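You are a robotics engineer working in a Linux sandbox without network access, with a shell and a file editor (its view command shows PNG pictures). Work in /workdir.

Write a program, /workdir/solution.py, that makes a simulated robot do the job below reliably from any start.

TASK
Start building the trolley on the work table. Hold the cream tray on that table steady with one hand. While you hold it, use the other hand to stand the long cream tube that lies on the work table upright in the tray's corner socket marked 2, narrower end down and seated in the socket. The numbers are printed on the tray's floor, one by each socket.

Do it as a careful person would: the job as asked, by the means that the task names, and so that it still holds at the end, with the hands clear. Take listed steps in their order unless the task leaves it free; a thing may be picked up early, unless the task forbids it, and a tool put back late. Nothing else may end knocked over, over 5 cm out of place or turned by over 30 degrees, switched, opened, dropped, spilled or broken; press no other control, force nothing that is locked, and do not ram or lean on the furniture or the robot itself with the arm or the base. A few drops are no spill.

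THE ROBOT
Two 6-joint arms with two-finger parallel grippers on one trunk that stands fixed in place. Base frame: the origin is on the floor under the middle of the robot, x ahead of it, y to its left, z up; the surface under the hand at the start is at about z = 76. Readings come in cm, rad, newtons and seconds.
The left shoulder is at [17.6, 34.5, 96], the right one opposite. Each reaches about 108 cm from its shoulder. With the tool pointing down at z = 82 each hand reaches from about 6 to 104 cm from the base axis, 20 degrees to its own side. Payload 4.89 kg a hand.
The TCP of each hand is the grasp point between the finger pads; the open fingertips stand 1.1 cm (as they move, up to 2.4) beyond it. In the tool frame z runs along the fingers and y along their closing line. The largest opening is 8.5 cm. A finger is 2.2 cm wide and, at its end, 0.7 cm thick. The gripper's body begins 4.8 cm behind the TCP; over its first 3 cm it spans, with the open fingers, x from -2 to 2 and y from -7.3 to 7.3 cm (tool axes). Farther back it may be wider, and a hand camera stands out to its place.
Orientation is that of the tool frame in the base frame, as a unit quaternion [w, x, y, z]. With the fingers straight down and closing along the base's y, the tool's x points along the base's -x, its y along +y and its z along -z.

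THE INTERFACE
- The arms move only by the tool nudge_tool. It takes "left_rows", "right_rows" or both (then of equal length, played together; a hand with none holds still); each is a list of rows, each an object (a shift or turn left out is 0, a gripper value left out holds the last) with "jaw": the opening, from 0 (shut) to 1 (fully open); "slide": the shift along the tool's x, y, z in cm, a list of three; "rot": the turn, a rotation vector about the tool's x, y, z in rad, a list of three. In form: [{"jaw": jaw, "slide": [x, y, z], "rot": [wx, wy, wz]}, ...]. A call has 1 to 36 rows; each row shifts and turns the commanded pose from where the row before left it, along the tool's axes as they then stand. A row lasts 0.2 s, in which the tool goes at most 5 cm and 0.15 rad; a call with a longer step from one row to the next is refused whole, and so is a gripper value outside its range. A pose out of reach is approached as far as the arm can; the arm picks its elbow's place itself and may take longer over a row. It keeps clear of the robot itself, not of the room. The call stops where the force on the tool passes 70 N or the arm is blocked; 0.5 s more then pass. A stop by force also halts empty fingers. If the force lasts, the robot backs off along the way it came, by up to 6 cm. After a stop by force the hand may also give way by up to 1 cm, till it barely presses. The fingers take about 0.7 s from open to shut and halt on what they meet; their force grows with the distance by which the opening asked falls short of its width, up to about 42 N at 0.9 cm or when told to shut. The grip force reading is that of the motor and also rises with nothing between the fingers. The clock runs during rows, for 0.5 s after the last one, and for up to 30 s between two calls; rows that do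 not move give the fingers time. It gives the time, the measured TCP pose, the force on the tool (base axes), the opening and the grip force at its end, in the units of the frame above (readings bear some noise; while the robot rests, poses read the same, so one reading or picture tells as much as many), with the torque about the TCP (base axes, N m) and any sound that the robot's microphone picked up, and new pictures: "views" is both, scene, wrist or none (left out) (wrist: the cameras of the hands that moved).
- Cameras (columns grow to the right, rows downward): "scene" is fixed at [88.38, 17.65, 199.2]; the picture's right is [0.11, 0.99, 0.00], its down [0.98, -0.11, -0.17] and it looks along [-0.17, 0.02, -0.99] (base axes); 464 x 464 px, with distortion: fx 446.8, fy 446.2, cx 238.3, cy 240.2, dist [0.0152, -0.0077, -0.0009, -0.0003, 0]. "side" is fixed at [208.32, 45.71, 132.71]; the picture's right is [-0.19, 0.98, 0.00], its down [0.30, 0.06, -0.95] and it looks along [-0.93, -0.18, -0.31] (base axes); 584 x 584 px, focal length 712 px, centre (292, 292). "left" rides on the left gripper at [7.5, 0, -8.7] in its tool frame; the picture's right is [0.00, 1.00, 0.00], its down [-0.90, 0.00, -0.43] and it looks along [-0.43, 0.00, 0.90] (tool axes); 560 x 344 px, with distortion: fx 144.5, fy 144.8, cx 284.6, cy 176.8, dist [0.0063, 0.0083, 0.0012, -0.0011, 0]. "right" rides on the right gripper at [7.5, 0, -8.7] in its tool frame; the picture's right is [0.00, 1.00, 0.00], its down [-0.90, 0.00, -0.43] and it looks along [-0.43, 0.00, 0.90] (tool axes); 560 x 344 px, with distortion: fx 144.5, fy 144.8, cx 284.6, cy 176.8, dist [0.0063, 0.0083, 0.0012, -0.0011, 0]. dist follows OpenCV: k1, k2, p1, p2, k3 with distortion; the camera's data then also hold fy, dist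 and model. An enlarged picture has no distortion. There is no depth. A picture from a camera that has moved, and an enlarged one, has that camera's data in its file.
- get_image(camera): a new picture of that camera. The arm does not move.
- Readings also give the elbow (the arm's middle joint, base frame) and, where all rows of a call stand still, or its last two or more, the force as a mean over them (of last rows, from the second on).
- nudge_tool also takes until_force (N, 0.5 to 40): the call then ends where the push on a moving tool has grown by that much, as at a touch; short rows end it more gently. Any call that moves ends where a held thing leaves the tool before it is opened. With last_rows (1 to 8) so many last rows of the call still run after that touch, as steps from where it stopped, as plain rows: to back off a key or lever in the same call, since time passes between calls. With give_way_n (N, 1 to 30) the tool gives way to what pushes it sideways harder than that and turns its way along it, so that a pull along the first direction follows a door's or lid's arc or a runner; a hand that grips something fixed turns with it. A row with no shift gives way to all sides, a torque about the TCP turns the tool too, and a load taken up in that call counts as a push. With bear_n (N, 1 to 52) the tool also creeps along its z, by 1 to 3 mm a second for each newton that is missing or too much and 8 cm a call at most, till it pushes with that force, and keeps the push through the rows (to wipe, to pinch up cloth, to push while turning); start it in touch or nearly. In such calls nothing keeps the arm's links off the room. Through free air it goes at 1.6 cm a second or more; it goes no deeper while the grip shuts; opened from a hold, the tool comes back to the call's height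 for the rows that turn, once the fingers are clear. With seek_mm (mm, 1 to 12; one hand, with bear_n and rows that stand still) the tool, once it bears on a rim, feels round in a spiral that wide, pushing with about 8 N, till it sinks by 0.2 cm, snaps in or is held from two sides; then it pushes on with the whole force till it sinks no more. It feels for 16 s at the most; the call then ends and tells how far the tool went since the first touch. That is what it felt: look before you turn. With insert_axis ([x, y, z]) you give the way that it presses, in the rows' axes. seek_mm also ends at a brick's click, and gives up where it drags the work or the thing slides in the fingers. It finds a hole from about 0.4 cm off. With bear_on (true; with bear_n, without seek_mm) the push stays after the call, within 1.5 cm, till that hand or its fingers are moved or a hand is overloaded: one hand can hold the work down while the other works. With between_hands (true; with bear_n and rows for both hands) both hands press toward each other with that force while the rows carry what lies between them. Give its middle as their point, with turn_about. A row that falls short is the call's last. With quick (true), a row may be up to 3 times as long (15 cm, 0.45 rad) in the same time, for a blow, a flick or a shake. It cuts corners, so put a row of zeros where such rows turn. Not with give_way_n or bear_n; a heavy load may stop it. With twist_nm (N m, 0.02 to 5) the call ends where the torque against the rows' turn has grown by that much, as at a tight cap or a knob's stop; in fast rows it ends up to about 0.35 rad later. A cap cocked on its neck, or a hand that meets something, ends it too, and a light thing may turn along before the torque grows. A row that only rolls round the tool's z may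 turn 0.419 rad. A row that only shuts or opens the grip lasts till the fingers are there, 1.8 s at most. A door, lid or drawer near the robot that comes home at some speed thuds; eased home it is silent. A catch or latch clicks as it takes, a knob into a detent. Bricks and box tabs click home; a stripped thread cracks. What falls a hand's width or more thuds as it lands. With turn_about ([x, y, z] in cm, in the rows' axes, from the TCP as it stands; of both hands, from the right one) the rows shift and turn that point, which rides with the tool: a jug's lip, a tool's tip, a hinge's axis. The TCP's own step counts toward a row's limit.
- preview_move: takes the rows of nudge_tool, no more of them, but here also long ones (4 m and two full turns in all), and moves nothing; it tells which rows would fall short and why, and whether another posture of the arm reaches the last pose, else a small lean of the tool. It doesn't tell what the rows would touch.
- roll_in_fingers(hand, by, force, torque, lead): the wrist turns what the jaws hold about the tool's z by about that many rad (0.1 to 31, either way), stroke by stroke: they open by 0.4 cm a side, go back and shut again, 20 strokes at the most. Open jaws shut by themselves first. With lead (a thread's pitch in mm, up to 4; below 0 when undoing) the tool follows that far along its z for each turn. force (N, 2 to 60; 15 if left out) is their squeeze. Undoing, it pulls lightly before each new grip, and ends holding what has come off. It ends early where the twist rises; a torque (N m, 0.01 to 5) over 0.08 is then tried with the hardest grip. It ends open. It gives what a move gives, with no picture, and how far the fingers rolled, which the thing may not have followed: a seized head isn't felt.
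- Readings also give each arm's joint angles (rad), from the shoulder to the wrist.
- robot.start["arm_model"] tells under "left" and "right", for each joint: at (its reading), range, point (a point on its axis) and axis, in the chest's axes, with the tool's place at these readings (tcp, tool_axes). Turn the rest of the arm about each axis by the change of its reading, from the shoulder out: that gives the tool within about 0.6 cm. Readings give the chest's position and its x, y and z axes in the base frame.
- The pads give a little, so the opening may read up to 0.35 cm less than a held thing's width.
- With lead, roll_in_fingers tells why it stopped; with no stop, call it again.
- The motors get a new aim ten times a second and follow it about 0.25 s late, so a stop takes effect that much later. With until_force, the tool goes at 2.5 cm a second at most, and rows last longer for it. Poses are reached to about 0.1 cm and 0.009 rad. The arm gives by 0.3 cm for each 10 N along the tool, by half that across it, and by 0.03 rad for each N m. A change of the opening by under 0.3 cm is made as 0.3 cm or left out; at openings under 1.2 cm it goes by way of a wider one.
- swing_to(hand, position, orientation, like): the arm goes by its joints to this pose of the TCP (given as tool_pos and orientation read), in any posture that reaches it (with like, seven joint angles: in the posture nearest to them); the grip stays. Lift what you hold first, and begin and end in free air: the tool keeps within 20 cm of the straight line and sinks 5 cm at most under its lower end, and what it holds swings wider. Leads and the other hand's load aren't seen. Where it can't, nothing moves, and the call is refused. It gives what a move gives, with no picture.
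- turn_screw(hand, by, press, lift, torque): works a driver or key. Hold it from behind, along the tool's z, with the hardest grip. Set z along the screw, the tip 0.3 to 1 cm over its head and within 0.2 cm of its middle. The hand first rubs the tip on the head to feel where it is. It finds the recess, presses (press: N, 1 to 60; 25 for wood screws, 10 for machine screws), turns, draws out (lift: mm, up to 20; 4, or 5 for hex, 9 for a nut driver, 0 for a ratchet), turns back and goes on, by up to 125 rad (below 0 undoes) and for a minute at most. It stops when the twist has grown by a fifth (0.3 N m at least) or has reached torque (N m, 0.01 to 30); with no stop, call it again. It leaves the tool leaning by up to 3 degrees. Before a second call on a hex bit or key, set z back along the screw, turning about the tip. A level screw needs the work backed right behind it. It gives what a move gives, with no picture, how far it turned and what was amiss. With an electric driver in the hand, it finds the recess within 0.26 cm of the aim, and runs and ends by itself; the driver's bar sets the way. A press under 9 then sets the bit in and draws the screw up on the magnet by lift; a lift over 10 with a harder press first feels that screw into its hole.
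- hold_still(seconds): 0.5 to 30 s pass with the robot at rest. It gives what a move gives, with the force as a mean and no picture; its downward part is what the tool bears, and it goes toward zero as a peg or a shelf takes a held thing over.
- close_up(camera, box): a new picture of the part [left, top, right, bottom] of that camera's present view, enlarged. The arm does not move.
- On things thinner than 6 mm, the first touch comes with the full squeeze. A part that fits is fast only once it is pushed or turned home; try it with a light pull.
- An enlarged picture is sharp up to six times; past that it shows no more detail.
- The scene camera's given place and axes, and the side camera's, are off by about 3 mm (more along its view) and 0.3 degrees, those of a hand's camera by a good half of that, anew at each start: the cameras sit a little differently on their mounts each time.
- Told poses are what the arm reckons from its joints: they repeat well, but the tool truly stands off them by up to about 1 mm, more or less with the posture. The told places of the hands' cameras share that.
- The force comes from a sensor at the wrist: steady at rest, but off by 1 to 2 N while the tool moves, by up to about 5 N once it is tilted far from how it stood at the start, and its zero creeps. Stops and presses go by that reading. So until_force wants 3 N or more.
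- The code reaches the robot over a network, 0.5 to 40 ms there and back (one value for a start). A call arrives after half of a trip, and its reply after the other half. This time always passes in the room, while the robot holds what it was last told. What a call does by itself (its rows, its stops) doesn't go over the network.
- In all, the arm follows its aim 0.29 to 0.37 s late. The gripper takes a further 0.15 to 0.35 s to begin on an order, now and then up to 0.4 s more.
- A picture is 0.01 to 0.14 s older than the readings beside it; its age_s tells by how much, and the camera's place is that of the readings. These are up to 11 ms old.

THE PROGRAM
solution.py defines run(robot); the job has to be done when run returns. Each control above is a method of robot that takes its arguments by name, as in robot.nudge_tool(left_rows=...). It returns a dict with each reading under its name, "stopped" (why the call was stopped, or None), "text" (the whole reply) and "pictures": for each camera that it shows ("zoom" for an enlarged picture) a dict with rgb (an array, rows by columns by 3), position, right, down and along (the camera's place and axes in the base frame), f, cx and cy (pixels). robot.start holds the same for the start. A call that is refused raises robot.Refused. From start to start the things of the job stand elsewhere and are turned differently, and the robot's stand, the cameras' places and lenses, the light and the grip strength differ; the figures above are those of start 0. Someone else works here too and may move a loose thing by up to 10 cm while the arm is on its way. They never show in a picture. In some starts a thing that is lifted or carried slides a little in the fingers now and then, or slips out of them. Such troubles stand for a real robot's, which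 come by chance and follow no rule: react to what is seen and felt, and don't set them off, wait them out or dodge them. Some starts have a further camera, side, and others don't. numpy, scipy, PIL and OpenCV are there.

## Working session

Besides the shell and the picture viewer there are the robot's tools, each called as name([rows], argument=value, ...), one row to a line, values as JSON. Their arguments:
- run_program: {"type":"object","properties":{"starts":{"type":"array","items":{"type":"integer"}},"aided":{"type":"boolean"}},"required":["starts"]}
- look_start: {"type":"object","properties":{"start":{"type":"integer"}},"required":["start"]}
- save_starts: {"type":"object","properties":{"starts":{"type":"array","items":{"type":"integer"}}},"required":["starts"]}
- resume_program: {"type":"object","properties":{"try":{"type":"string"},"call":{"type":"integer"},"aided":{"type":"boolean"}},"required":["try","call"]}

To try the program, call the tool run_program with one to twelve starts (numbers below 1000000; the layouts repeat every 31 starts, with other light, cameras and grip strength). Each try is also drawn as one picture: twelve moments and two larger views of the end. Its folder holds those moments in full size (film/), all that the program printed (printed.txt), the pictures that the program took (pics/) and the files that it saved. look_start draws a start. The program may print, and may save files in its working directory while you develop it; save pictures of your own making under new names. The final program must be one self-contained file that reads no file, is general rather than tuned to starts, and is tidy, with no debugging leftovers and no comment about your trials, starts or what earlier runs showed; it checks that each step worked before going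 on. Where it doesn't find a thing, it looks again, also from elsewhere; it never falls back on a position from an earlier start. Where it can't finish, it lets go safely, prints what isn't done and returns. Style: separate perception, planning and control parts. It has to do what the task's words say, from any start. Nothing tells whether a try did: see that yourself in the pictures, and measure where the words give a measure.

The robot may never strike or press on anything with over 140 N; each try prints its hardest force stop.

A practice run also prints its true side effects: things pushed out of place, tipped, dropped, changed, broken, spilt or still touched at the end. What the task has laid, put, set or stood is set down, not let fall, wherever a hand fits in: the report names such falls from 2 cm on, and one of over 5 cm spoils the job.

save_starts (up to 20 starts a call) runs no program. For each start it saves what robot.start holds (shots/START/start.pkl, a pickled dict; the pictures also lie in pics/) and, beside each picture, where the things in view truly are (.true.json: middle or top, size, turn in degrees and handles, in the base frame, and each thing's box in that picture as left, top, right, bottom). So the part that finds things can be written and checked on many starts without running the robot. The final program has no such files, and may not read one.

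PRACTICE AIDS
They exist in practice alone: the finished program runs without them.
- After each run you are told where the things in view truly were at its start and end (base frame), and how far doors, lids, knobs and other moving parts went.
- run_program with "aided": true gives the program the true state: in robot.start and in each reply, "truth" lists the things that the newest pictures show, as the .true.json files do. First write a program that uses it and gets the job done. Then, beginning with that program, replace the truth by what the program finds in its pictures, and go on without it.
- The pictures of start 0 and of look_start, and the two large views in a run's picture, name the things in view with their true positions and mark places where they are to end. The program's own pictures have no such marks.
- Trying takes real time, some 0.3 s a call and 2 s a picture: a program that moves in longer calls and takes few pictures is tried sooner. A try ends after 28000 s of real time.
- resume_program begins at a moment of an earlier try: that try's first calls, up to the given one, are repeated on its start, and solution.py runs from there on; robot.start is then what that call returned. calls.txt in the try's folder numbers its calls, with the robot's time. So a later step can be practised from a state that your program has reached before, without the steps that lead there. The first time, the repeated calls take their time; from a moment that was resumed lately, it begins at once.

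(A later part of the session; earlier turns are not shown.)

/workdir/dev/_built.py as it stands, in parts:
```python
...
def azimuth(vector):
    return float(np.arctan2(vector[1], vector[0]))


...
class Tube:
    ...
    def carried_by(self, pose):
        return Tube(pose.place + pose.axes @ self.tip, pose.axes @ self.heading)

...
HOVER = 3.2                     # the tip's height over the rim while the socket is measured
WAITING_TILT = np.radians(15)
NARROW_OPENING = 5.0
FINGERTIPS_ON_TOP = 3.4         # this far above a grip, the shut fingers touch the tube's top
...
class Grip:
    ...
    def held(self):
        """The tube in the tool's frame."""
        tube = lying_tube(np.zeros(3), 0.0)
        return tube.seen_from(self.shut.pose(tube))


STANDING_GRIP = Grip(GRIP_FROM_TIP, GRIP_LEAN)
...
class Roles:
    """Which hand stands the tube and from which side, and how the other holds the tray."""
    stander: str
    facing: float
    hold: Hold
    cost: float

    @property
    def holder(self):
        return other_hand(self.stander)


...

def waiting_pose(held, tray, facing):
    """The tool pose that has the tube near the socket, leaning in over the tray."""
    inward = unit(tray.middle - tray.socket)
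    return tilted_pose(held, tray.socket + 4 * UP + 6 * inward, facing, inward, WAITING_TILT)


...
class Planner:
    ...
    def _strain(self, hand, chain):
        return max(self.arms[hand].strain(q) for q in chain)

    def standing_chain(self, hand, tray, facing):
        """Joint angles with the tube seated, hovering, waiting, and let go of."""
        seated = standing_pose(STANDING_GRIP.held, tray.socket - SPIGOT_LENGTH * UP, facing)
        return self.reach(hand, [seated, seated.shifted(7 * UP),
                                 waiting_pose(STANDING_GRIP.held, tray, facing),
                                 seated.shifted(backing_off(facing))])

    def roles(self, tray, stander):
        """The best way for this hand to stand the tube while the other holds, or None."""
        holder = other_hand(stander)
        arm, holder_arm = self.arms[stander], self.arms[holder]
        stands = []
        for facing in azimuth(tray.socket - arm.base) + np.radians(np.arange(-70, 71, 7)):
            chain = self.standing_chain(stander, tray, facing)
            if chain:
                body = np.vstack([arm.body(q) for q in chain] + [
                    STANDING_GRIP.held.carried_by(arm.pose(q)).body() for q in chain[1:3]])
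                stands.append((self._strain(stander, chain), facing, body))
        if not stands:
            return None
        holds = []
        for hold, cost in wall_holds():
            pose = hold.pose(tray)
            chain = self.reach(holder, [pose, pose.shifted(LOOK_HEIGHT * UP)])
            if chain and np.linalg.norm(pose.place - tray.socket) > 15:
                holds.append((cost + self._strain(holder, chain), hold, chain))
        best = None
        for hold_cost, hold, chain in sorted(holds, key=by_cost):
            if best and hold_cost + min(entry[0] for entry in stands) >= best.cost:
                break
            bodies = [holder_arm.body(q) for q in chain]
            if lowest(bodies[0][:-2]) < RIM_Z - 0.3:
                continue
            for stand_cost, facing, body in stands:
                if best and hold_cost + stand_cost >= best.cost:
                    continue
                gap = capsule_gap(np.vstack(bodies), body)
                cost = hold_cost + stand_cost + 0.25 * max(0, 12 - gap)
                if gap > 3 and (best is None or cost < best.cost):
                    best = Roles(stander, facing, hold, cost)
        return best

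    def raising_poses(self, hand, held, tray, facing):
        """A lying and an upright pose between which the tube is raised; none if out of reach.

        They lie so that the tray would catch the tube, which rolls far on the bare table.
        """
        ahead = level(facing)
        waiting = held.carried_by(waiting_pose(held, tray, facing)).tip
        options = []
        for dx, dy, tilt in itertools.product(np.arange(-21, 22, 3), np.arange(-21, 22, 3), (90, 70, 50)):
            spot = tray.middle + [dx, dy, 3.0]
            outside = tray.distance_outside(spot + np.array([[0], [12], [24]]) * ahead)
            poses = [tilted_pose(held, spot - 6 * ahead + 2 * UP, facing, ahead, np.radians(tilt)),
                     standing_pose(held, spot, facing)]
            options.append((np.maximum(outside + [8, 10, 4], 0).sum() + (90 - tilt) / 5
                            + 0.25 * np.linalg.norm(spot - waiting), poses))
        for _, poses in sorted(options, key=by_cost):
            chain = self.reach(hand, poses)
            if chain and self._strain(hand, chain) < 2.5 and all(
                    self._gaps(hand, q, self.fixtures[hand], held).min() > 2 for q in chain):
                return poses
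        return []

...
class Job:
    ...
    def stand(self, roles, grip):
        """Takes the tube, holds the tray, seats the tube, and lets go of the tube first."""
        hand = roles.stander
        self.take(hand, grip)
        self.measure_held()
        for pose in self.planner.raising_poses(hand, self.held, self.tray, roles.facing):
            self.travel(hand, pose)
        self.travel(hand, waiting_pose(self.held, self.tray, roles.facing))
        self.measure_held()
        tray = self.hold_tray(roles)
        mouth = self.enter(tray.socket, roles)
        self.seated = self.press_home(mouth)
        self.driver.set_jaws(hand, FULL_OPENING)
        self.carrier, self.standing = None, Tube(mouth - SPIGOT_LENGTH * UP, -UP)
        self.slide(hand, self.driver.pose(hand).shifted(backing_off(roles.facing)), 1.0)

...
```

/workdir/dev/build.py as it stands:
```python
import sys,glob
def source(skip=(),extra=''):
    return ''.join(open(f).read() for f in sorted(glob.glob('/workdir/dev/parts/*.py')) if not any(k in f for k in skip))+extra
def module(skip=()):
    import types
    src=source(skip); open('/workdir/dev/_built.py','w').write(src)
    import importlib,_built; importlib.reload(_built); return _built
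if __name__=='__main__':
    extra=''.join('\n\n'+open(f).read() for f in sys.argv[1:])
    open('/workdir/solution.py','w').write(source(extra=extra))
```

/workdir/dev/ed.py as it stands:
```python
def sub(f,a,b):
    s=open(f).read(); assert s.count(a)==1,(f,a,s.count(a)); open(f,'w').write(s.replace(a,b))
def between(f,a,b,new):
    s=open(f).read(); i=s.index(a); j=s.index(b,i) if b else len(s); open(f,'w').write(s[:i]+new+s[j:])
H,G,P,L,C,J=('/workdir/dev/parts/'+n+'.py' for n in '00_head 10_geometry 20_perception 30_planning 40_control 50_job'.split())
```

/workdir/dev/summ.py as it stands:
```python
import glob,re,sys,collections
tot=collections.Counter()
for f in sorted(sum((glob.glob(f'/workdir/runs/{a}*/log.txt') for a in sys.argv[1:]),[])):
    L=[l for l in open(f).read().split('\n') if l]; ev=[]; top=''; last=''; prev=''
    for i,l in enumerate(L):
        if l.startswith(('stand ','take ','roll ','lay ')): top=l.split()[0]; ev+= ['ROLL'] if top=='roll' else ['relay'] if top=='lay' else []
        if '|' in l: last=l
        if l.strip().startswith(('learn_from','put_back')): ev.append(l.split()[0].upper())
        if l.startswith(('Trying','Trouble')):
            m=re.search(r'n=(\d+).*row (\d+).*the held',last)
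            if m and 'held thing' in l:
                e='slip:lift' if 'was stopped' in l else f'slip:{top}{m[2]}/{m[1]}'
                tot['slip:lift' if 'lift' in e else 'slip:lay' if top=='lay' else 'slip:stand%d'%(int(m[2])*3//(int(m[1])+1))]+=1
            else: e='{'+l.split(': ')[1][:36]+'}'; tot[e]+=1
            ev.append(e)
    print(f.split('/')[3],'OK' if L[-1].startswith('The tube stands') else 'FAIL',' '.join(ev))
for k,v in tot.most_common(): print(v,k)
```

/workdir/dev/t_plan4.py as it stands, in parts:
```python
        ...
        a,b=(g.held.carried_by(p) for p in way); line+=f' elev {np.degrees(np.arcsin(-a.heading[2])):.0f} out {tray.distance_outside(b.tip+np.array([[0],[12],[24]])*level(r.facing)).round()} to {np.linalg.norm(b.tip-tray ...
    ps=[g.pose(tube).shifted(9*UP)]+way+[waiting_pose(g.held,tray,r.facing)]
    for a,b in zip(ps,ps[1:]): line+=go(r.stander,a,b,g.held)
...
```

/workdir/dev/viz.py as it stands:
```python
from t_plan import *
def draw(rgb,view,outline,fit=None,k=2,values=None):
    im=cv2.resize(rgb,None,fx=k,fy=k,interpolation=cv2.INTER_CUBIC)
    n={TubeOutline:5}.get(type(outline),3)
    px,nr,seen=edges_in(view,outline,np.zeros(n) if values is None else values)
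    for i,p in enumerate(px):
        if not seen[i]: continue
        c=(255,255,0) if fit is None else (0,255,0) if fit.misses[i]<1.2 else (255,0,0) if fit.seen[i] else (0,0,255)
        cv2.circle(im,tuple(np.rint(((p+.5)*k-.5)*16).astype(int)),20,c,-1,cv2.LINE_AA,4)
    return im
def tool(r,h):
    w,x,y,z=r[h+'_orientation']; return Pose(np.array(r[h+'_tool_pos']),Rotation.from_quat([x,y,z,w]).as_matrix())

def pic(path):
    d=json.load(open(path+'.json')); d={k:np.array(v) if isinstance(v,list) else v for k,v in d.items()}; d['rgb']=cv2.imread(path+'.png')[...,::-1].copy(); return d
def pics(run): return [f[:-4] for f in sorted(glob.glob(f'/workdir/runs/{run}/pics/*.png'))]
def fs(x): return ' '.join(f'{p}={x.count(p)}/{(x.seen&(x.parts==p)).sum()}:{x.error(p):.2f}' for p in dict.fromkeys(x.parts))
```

```bash
cd /workdir/dev; python - <<'EOF'
from ed import *
sub(L,'''    """Which hand stands the tube and from which side, and how the other holds the tray."""
    stander: str
    facing: float
''','''    """Which hand stands the tube, from which side, and how the other holds the tray."""
    stander: str
    facing: float
    waiting_tilt: float
''')
sub(L,'''def waiting_pose(held, tray, facing):''','''def waiting_pose(held, tray, facing, tilt):''')
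sub(L,'''facing, inward, WAITING_TILT)''','''facing, inward, tilt)''')
sub(L,'''WAITING_TILT = np.radians(15)
''','''WAITING_TILTS = ((np.radians(15), 0.0), (0.0, 0.6))     # each with its cost
''')
sub(L,'''    def standing_chain(self, hand, tray, facing):''','''    def standing_chain(self, hand, tray, facing, tilt):''')
sub(L,'''waiting_pose(STANDING_GRIP.held, tray, facing),''','''waiting_pose(STANDING_GRIP.held, tray, facing, tilt),''')
sub(L,'''        for facing in azimuth(tray.socket - arm.base) + np.radians(np.arange(-70, 71, 7)):
            chain = self.standing_chain(stander, tray, facing)
''','''        facings = azimuth(tray.socket - arm.base) + np.radians(np.arange(-70, 71, 7))
        for facing, (tilt, cost) in itertools.product(facings, WAITING_TILTS):
            chain = self.standing_chain(stander, tray, facing, tilt)
''')
sub(L,'''stands.append((self._strain(stander, chain), facing, body))''','''stands.append((cost + self._strain(stander, chain), facing, tilt, body))''')
sub(L,'''for stand_cost, facing, body in stands:''','''for stand_cost, facing, tilt, body in stands:''')
sub(L,'''Roles(stander, facing, hold, cost)''','''Roles(stander, facing, tilt, hold, cost)''')
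sub(L,'''        waiting = held.carried_by(waiting_pose(held, tray, facing)).tip
''','''        waiting = held.carried_by(waiting_pose(held, tray, facing, 0.0)).tip
''')
sub(J,'''waiting_pose(self.held, self.tray, roles.facing))''','''waiting_pose(self.held, self.tray, roles.facing, roles.waiting_tilt))''')
sub('/workdir/dev/t_plan4.py','waiting_pose(g.held,tray,r.facing)','waiting_pose(g.held,tray,r.facing,r.waiting_tilt)')
EOF
python - < t_plan4.py; cat t_mc.py
```

```text
0 left c5.0 f-45 relay 90 elev 20 out [-12. -14.  -5.] to 31 [wp 25 rows 18 zmax 91] [wp 25 rows 15 zmax 96] [wp 25 rows 10 zmax 96] 2.8s
1 left c1.7 f-49 relay -90 elev 0 out [-18. -14.  -4.] to 30 [wp 4 rows 34 zmax 96] [wp 25 rows 18 zmax 96] [wp 25 rows 9 zmax 96] 2.1s
2 left c0.5 f24 relay -90 elev 0 out [-10. -12.  -4.] to 20 [wp 25 rows 26 zmax 88] [wp 25 rows 18 zmax 96] [wp 25 rows 6 zmax 96] 1.9s
3 left c0.8 f16 relay -90 elev 0 out [ -8. -17.  -9.] to 33 [wp 25 rows 21 zmax 88] [wp 25 rows 18 zmax 96] [wp 25 rows 11 zmax 96] 2.1s
4 left c4.1 f-2 relay 90 elev 0 out [-12. -17.  -9.] to 36 [wp 25 rows 19 zmax 88] [wp 25 rows 18 zmax 96] [wp 25 rows 11 zmax 96] 2.9s
5 right c0.4 f26 elev 20 out [ -8. -14.  -5.] to 26 [wp 25 rows 14 zmax 91] [wp 25 rows 15 zmax 96] [wp 25 rows 9 zmax 96] 0.7s
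6 left c2.7 f-22 relay 90 elev 0 out [-14. -16.  -5.] to 32 [wp 25 rows 16 zmax 88] [wp 25 rows 18 zmax 96] [wp 25 rows 10 zmax 96] 2.1s
7 right c3.4 f57 [wp 25 rows 25 zmax 96] 0.4s
8 left c0.7 f23 relay -75 elev 0 out [-10. -12.  -5.] to 28 [wp 25 rows 25 zmax 88] [wp 25 rows 18 zmax 96] [wp 25 rows 9 zmax 96] 2.2s
9 right c1.0 f34 elev 40 out [  4.  -6. -16.] to 13 [wp 25 rows 16 zmax 94] [wp 25 rows 11 zmax 97] [wp 25 rows 6 zmax 96] 0.6s
10 left c0.4 f-8 relay 150 elev -0 out [-12. -11.  -4.] to 29 [wp 25 rows 17 zmax 88] [wp 25 rows 18 zmax 96] [wp 25 rows 9 zmax 96] 2.7s
11 right c0.7 f42 elev 40 out [  3.  -9. -17.] to 16 [wp 25 rows 17 zmax 94] [wp 25 rows 11 zmax 97] [wp 25 rows 8 zmax 96] 0.8s
12 right c0.3 f37 elev 40 out [ -9. -12. -14.] to 12 [wp 25 rows 17 zmax 94] [wp 25 rows 11 zmax 97] [wp 25 rows 5 zmax 96] 1.0s
13 right c2.2 f64 elev 40 out [ -8. -16. -11.] to 28 [wp 25 rows 21 zmax 94] [wp 25 rows 11 zmax 97] [wp 25 rows 9 zmax 96] 1.0s
14 left c0.4 f-9 relay 150 elev 0 out [-12. -11.  -4.] to 29 [wp 25 rows 17 zmax 88] [wp 25 rows 18 zmax 96] [wp 25 rows 9 zmax 96] 2.4s
15 left c0.3 f3 relay -120 elev -0 out [ -9. -10.  -4.] to 27 [wp 25 rows 24 zmax 88] [wp 25 rows 18 zmax 96] [wp 25 rows 9 zmax 96] 2.2s
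16 right c0.6 f22 elev 20 out [ -8. -12.  -4.] to 28 [wp 25 rows 15 zmax 91] [wp 25 rows 15 zmax 96] [wp 25 rows 10 zmax 96] 0.6s
17 left c4.8 f-26 relay 90 elev -0 out [-18. -12.  -6.] to 30 [wp 25 rows 18 zmax 88] [wp 25 rows 18 zmax 96] [wp 25 rows 9 zmax 96] 2.4s
18 left c0.7 f9 relay -90 elev 0 out [-11. -11. -10.] to 34 [wp 25 rows 23 zmax 88] [wp 25 rows 18 zmax 96] [wp 25 rows 11 zmax 96] 1.8s
19 left c1.9 f10 relay -75 elev 20 out [ -7. -17. -10.] to 25 [wp 25 rows 23 zmax 91] [wp 25 rows 15 zmax 96] [wp 25 rows 8 zmax 96] 2.2s
20 right c0.5 f36 elev 40 out [ -5. -13. -10.] to 15 [wp 25 rows 17 zmax 94] [wp 25 rows 11 zmax 97] [wp 25 rows 6 zmax 96] 0.8s
21 left c0.5 f-5 relay 165 elev -0 out [-13. -11.  -7.] to 32 [wp 25 rows 16 zmax 88] [wp 25 rows 18 zmax 96] [wp 25 rows 10 zmax 96] 2.1s
22 left c0.8 f15 relay -90 elev 0 out [ -8. -16. -13.] to 33 [wp 25 rows 22 zmax 88] [wp 25 rows 18 zmax 96] [wp 25 rows 11 zmax 96] 2.1s
23 right c1.1 f25 elev 40 out [ -8. -13.  -6.] to 28 [wp 25 rows 15 zmax 94] [wp 25 rows 11 zmax 97] [wp 25 rows 10 zmax 96] 0.5s
24 left c2.8 f-38 relay -90 elev 0 out [ -9. -15.  -7.] to 36 [wp 25 rows 25 zmax 88] [wp 25 rows 18 zmax 96] [wp 25 rows 12 zmax 96] 2.0s
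25 left c0.3 f10 relay 135 elev 0 out [-11. -14.  -4.] to 28 [wp 25 rows 20 zmax 88] [wp 25 rows 18 zmax 96] [wp 25 rows 9 zmax 96] 2.3s
26 right c0.3 f36 elev 40 out [ -9. -14. -17.] to 12 [wp 25 rows 17 zmax 94] [wp 25 rows 11 zmax 97] [wp 25 rows 5 zmax 96] 0.9s
27 right c3.2 f49 elev 40 out [  0. -11. -15.] to 36 [wp 25 rows 19 zmax 94] [wp 25 rows 11 zmax 97] [wp 25 rows 12 zmax 96] 0.6s
28 right c0.4 f30 elev 40 out [ -6. -10.  -8.] to 11 [wp 25 rows 16 zmax 94] [wp 25 rows 11 zmax 97] [wp 25 rows 5 zmax 96] 1.0s
29 left c0.5 f-5 relay 120 elev 0 out [ -9. -10.  -9.] to 32 [wp 25 rows 18 zmax 88] [wp 25 rows 18 zmax 96] [wp 25 rows 10 zmax 96] 2.0s
30 left c0.6 f10 relay -90 elev 0 out [ -7. -14.  -9.] to 28 [wp 25 rows 25 zmax 88] [wp 25 rows 18 zmax 96] [wp 25 rows 9 zmax 96] 1.7s
from viz import *
rng=np.random.default_rng(1)
class G2(Grip):
    pass
def skewed(tube,g,s):
    c=tube.at(g.from_tip); R=turn_matrix(s*UP); return Tube(c+R@(tube.tip-c),R@tube.heading)
def feas(P,tube,tray,ends,leans,skews,roll=False):
    for fe,lean,ct,jaws,s,h in itertools.product(ends,leans,(1,-1),(0.,) if roll else (8.5,5.),skews,HANDS):
        g=Grip(fe if ct>0 else 34-fe,np.radians(lean),ct,jaws)
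        t=skewed(tube,g,s)
        if roll: t=Tube(t.tip+3.4*UP,t.heading)
        if P.grip_cost(h,g,t,tray) is not None: return True
    return False
V={'now':((17,14,11,8),(30,42,20),(0,)),'+ends':((17,14,11,8,20,23,26),(30,42,20),(0,)),'+lean':((17,14,11,8),(30,42,20,0,-20),(0,)),'+both':((17,14,11,8,20,23,26),(30,42,20,0,-20),(0,)),
   '+skew':((17,14,11,8),(30,42,20),(0,.2,-.2)),'all':((17,14,11,8,20,23,26),(30,42,20,0,-20),(0,.2,-.2)),'all+55':((17,14,11,8,20,23,26,29),(30,42,55,20,0,-20),(0,.2,-.2))}
res={k:[] for k in V}; rolls={k:[] for k in V}; kinds=[]
for s in range(31):
    d=load(s); P=Planner(d); tray,tube0=true_things(truth(s))
    for k in range(14):
        if k%2:
            a=azimuth(tray.socket-np.array([17,0,0]))+rng.normal(0,0.8); base=tray.socket+6*unit(tray.middle-tray.socket)+rng.normal(0,3,3)
            t=lying_tube(base+level(a)*rng.uniform(8,19),a+np.pi+rng.normal(0,.15))
        else:
            t=lying_tube(tube0.middle+(tray.socket-tube0.middle)*rng.uniform(0,1)+rng.normal(0,9,3),rng.uniform(0,6.3))
        t=tray.resting(t); kinds.append(k%2); ok=feas(P,t,tray,*V['now'])
        for n,v in V.items():
            f=ok or (n!='now' and feas(P,t,tray,*v)); res[n].append(f); rolls[n].append(f or feas(P,t,tray,*v,roll=True))
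        if not rolls['all+55'][-1]: print(s,k%2,t.middle.round(),t.heading.round(2))
kinds=np.array(kinds)
for n in V: print(n,[(np.array(x[n])[kinds==k].mean().round(3)) for x in (res,rolls) for k in (0,1)])
```

```bash
cd /workdir/dev; python build.py dbg.py; ls /workdir/runs | tail -5
```

```text
020_start107
020_start108
020_start109
020_start110
020_start111
```

run_program(starts=[112,113,114,115,116,117,118,119,120,121,122,123])

```text
start 112: the program ran to its end; ended at 127 s after 56 calls; force stops 0; side effects: none; picture: runs/021_start112/film.png
truly, at the start (base frame, cm): base tray middle [94.5, 38.7, 78.3], turned 153.0 degrees; trolley post middle [80.2, -15.1, 77.7], turned -124.0 degrees; base tray socket number 2 top [91.0, 68.4, 78.5], turned 153.0 degrees
truly, at the end (base frame, cm): base tray middle [94.4, 38.7, 78.3], turned 153.0 degrees; trolley post middle [90.9, 68.5, 95.5], turned 2.0 degrees; base tray socket number 2 top [90.9, 68.5, 78.5], turned 153.0 degrees

start 113: the program ran to its end; ended at 90 s after 45 calls; force stops 0; side effects: none; picture: runs/021_start113/film.png
truly, at the start (base frame, cm): base tray middle [87.9, 31.5, 78.3], turned -40.0 degrees; trolley post middle [80.2, -15.1, 77.7], turned -124.0 degrees; base tray socket number 2 top [84.6, 1.7, 78.5], turned -40.0 degrees
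truly, at the end (base frame, cm): base tray middle [87.9, 31.5, 78.3], turned -40.0 degrees; trolley post middle [84.5, 1.7, 95.5], turned 26.0 degrees; base tray socket number 2 top [84.5, 1.7, 78.5], turned -40.0 degrees

start 114: the program ran to its end; ended at 107 s after 48 calls; force stops 0; side effects: none; picture: runs/021_start114/film.png
truly, at the start (base frame, cm): base tray middle [73.8, 10.7, 78.3], turned 77.0 degrees; trolley post middle [50.2, -30.1, 77.7], turned -124.0 degrees; base tray socket number 2 top [101.9, 21.0, 78.5], turned 77.0 degrees
truly, at the end (base frame, cm): base tray middle [73.8, 10.7, 78.3], turned 77.0 degrees; trolley post middle [101.9, 21.1, 95.5], turned -113.0 degrees; base tray socket number 2 top [101.9, 21.1, 78.5], turned 77.0 degrees

start 115: the program ran to its end; ended at 238 s after 118 calls; force stops 0; side effects: none; picture: runs/021_start115/film.png
truly, at the start (base frame, cm): base tray middle [87.6, 34.6, 78.3], turned 145.0 degrees; trolley post middle [75.2, -15.1, 77.7], turned -124.0 degrees; base tray socket number 2 top [88.4, 64.5, 78.5], turned 145.0 degrees
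truly, at the end (base frame, cm): base tray middle [87.5, 34.3, 78.3], turned 145.0 degrees; trolley post middle [88.3, 64.3, 95.5], turned -86.0 degrees; base tray socket number 2 top [88.3, 64.3, 78.5], turned 145.0 degrees

start 116: the program ran to its end; ended at 80 s after 39 calls; force stops 0; side effects: none; picture: runs/021_start116/film.png
truly, at the start (base frame, cm): base tray middle [84.4, 26.1, 78.3], turned 3.0 degrees; trolley post middle [75.2, -20.1, 77.7], turned -124.0 degrees; base tray socket number 2 top [102.0, 1.9, 78.5], turned 3.0 degrees
truly, at the end (base frame, cm): base tray middle [84.2, 26.1, 78.3], turned 3.0 degrees; trolley post middle [101.8, 1.9, 95.5], turned 15.0 degrees; base tray socket number 2 top [101.8, 1.9, 78.5], turned 3.0 degrees

start 117: the program ran to its end; ended at 129 s after 60 calls; force stops 0; side effects: none; picture: runs/021_start117/film.png
truly, at the start (base frame, cm): base tray middle [84.3, 30.2, 78.3], turned 18.0 degrees; trolley post middle [75.2, -15.1, 77.7], turned -124.0 degrees; base tray socket number 2 top [107.8, 11.6, 78.5], turned 18.0 degrees
truly, at the end (base frame, cm): base tray middle [85.5, 30.6, 78.3], turned 18.0 degrees; trolley post middle [109.0, 12.1, 95.5], turned -48.0 degrees; base tray socket number 2 top [109.0, 12.1, 78.5], turned 18.0 degrees

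start 118: the program ran to its end; ended at 140 s after 68 calls; force stops 0; side effects: none; picture: runs/021_start118/film.png
truly, at the start (base frame, cm): base tray middle [69.3, 21.5, 78.3], turned 111.0 degrees; trolley post middle [50.2, -30.1, 77.7], turned -124.0 degrees; base tray socket number 2 top [86.7, 45.9, 78.5], turned 111.0 degrees
truly, at the end (base frame, cm): base tray middle [69.1, 21.4, 78.3], turned 111.0 degrees; trolley post middle [86.5, 45.8, 95.5], turned 9.0 degrees; base tray socket number 2 top [86.5, 45.8, 78.5], turned 111.0 degrees

start 119: the program ran to its end; ended at 102 s after 48 calls; force stops 0; side effects: none; picture: runs/021_start119/film.png
truly, at the start (base frame, cm): base tray middle [83.3, 32.8, 78.3], turned -77.0 degrees; trolley post middle [70.2, -10.1, 77.7], turned -124.0 degrees; base tray socket number 2 top [62.6, 11.1, 78.5], turned -77.0 degrees
truly, at the end (base frame, cm): base tray middle [83.2, 32.8, 78.3], turned -77.0 degrees; trolley post middle [62.5, 11.2, 95.5], turned -129.0 degrees; base tray socket number 2 top [62.5, 11.2, 78.5], turned -77.0 degrees

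start 120: the program ran to its end; ended at 87 s after 40 calls; force stops 0; side effects: none; picture: runs/021_start120/film.png
truly, at the start (base frame, cm): base tray middle [89.9, 30.2, 78.3], turned -155.0 degrees; trolley post middle [80.2, -15.1, 77.7], turned -124.0 degrees; base tray socket number 2 top [64.4, 46.0, 78.5], turned -155.0 degrees
truly, at the end (base frame, cm): base tray middle [89.9, 30.1, 78.3], turned -155.0 degrees; trolley post middle [64.5, 45.9, 95.5], turned 46.0 degrees; base tray socket number 2 top [64.5, 45.9, 78.5], turned -155.0 degrees

start 121: the program ran to its end; ended at 79 s after 41 calls; force stops 0; side effects: none; picture: runs/021_start121/film.png
truly, at the start (base frame, cm): base tray middle [90.1, 29.5, 78.3], turned -53.0 degrees; trolley post middle [75.2, -15.1, 77.7], turned -124.0 degrees; base tray socket number 2 top [79.9, 1.3, 78.5], turned -53.0 degrees
truly, at the end (base frame, cm): base tray middle [90.0, 29.6, 78.3], turned -53.0 degrees; trolley post middle [79.8, 1.5, 95.5], turned 21.0 degrees; base tray socket number 2 top [79.8, 1.5, 78.5], turned -53.0 degrees

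start 122: the program ran to its end; ended at 183 s after 88 calls; force stops 0; side effects: none; picture: runs/021_start122/film.png
truly, at the start (base frame, cm): base tray middle [75.2, 5.1, 78.3], turned 89.0 degrees; trolley post middle [50.2, -30.1, 77.7], turned -124.0 degrees; base tray socket number 2 top [100.6, 21.0, 78.5], turned 89.0 degrees
truly, at the end (base frame, cm): base tray middle [75.1, 5.0, 78.3], turned 89.0 degrees; trolley post middle [100.3, 21.1, 95.5], turned -20.0 degrees; base tray socket number 2 top [100.3, 21.1, 78.5], turned 89.0 degrees

start 123: the program ran to its end; ended at 124 s after 57 calls; force stops 0; side effects: none; picture: runs/021_start123/film.png
truly, at the start (base frame, cm): base tray middle [84.8, 27.1, 78.3], turned 135.0 degrees; trolley post middle [75.2, -20.1, 77.7], turned -124.0 degrees; base tray socket number 2 top [90.7, 56.5, 78.5], turned 135.0 degrees
truly, at the end (base frame, cm): base tray middle [84.8, 27.1, 78.3], turned 135.0 degrees; trolley post middle [90.7, 56.5, 95.5], turned 1.0 degrees; base tray socket number 2 top [90.7, 56.5, 78.5], turned 135.0 degrees
```

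```bash
cd /workdir/dev; python summ.py 021; cat /workdir/runs/021_start117/log.txt | grep -v refine | cut -c1-200 | tail -70
```

```text
021_start112 OK relay
021_start113 OK LEARN_FROM_RIM
021_start114 OK {the tube is no longer where it was s}
021_start115 OK {the tube is no longer where it was s} slip:lift slip:lift relay slip:stand16/21
021_start116 OK 
021_start117 OK relay
021_start118 OK relay {the tube is no longer where it was s}
021_start119 OK {the tube is no longer where it was s}
021_start120 OK 
021_start121 OK 
021_start122 OK relay slip:lift slip:lift
021_start123 OK relay
4 {the tube is no longer where it was s}
4 slip:lift
1 slip:stand2
  find_tube -> (Tube([56.29 11.6  77.76],[-0.258  0.966  0.   ]), Room)
  withdraw 
stand Roles(left,-38,2.94) Grip(12.0,30,1,8.5)
  take left Grip(12.0,30,1,8.5)
    | t=50.6 left n=3 [41.37, 61.95, 107.85] F=[-0.3, 0.0, 0.5] w=8.51 g=0.0 
    | t=55.7 left n=22 [59.31, 0.01, 87.74] F=[-0.2, 0.0, -0.7] w=8.51 g=0.1 
      # pic 10 left f=415
    tube_under -> Tube([55.95 11.57 77.76],[-0.258  0.966  0.   ])
    | t=59.1 left n=11 [59.13, -0.02, 82.28] F=[-0.3, -0.3, 0.0] w=8.51 g=0.0 
      # pic 11 left f=352
    tube_under -> Tube([55.95 11.56 77.76],[-0.258  0.966  0.   ])
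    | t=61.9 left n=8 [59.07, -0.05, 78.79] F=[-0.4, -0.3, -0.3] w=8.51 g=0.0 
      # pic 12 left f=279
    tube_under -> Tube([55.93 11.56 77.76],[-0.258  0.966  0.   ])
    | t=64.0 left n=3 [59.07, -0.05, 78.8] F=[-0.5, 0.0, -0.2] w=3.44 g=35.4 
    | t=66.0 left n=7 [59.05, -0.1, 87.74] F=[0.1, -0.3, -1.4] w=3.44 g=35.8 
  measure_held 
      # pic 13 left f=319
    tube_in -> Tube([ 9.8  -0.05  7.11],[ 0.868 -0.004  0.497])
  | t=69.7 left n=13 [80.22, 23.71, 86.63] F=[-0.2, -0.3, -1.5] w=3.44 g=35.6 
  | t=74.0 left n=18 [74.49, 28.04, 95.48] F=[0.9, 0.8, 1.2] w=3.44 g=35.1 
  | t=77.0 left n=12 [99.89, 18.15, 95.89] F=[0.6, 1.4, 1.2] w=3.44 g=35.3 
  measure_held 
      # pic 14 left f=325
    tube_in -> Tube([ 1.012e+01 -1.000e-02  7.180e+00],[ 0.87  -0.001  0.493])
  hold_tray Roles(left,-38,2.94)
    | t=79.2 right n=3 [41.33, -61.96, 107.73] F=[0.2, -0.3, 0.3] w=5.04 g=0.1 
    | t=84.9 right n=25 [74.29, 6.71, 88.64] F=[1.5, -0.4, -0.5] w=5.04 g=0.0 
      # pic 15 right f=144
    tray_under -> Tray([85.48 30.6 ],18.2,s=[108.96  12.01])
    | t=87.8 right n=11 [75.03, 7.21, 83.34] F=[0.9, 0.6, 0.3] w=5.04 g=0.1 
    | t=90.0 right n=8 [75.12, 7.14, 79.78] F=[1.0, 0.2, 0.1] w=5.04 g=0.1 
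    | t=92.0 right n=3 [75.11, 7.14, 79.82] F=[0.9, -0.1, 1.2] w=1.88 g=35.7 
  hold_tray -> Tray([85.48 30.6 ],18.2,s=[108.96  12.01])
  enter [108.96  12.01  80.5 ] Roles(left,-38,2.94)
    is_caught -0.58
    is_caught -> False
    | t=94.7 left n=10 [107.98, 12.79, 95.98] F=[0.2, 0.3, -0.1] w=3.44 g=34.9 
      # pic 16 left f=522
    mouth_and_tip -> ([108.89  12.41  80.4 ], False)
    measure_held 
        # pic 17 left f=281
      tube_in -> Tube([10.41  0.05  7.47],[ 0.857 -0.     0.516])
    is_caught 0.37
      | t=96.4 left n=2 [107.97, 12.8, 96.37] F=[0.6, 0.4, 0.2] w=3.44 g=35.2 
    is_caught -> False
    | t=97.2 left n=1 [108.04, 13.03, 96.38] F=[0.4, 0.7, 0.7] w=3.44 g=35.3 
      # pic 18 left f=529
    mouth_and_tip -> ([108.92  12.23  80.39], True)
    lower [108.92  12.23  80.39] -0.66
      | t=99.5 left n=6 [108.05, 12.77, 93.73] F=[0.5, 0.5, 0.3] w=3.44 g=35.4 
      | t=103.7 left n=22 [108.03, 12.77, 91.76] F=[1.6, 0.1, 2.7] w=3.44 g=35.4 stopped in row 18 (left hand): the force
    lower -> True
  enter -> [108.92  12.23  80.39]
  press_home [108.92  12.23  80.39]
    | t=109.2 left n=25 [108.14, 12.76, 91.23] F=[1.2, -0.1, 3.0] w=3.44 g=35.2 stopped in row 25 (left hand): the force
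      # pic 19 left f=738
      gap_darkness -> 0.27
    is_seated -> True
  press_home -> True
  | t=111.5 left n=3 [108.1, 12.8, 91.15] F=[0.3, 0.6, 1.0] w=8.51 g=0.1 
  | t=114.1 left n=10 [100.96, 18.28, 94.14] F=[0.3, 0.3, 1.5] w=8.51 g=0.1 
withdraw 
  | t=115.7 right n=3 [75.12, 7.08, 79.76] F=[1.2, 0.1, 0.0] w=4.96 g=0.0 
  | t=117.5 right n=6 [75.11, 7.09, 87.53] F=[0.9, 0.4, -0.2] w=4.96 g=0.1 
  | t=123.2 right n=25 [41.22, -61.86, 107.93] F=[0.4, -0.3, 0.1] w=4.96 g=0.1 
  | t=128.6 left n=24 [41.48, 62.07, 107.96] F=[-0.3, 0.0, -0.1] w=8.51 g=0.1 
  # pic 20 scene f=3195
is_standing -> True
The tube stands seated in socket 2.
```

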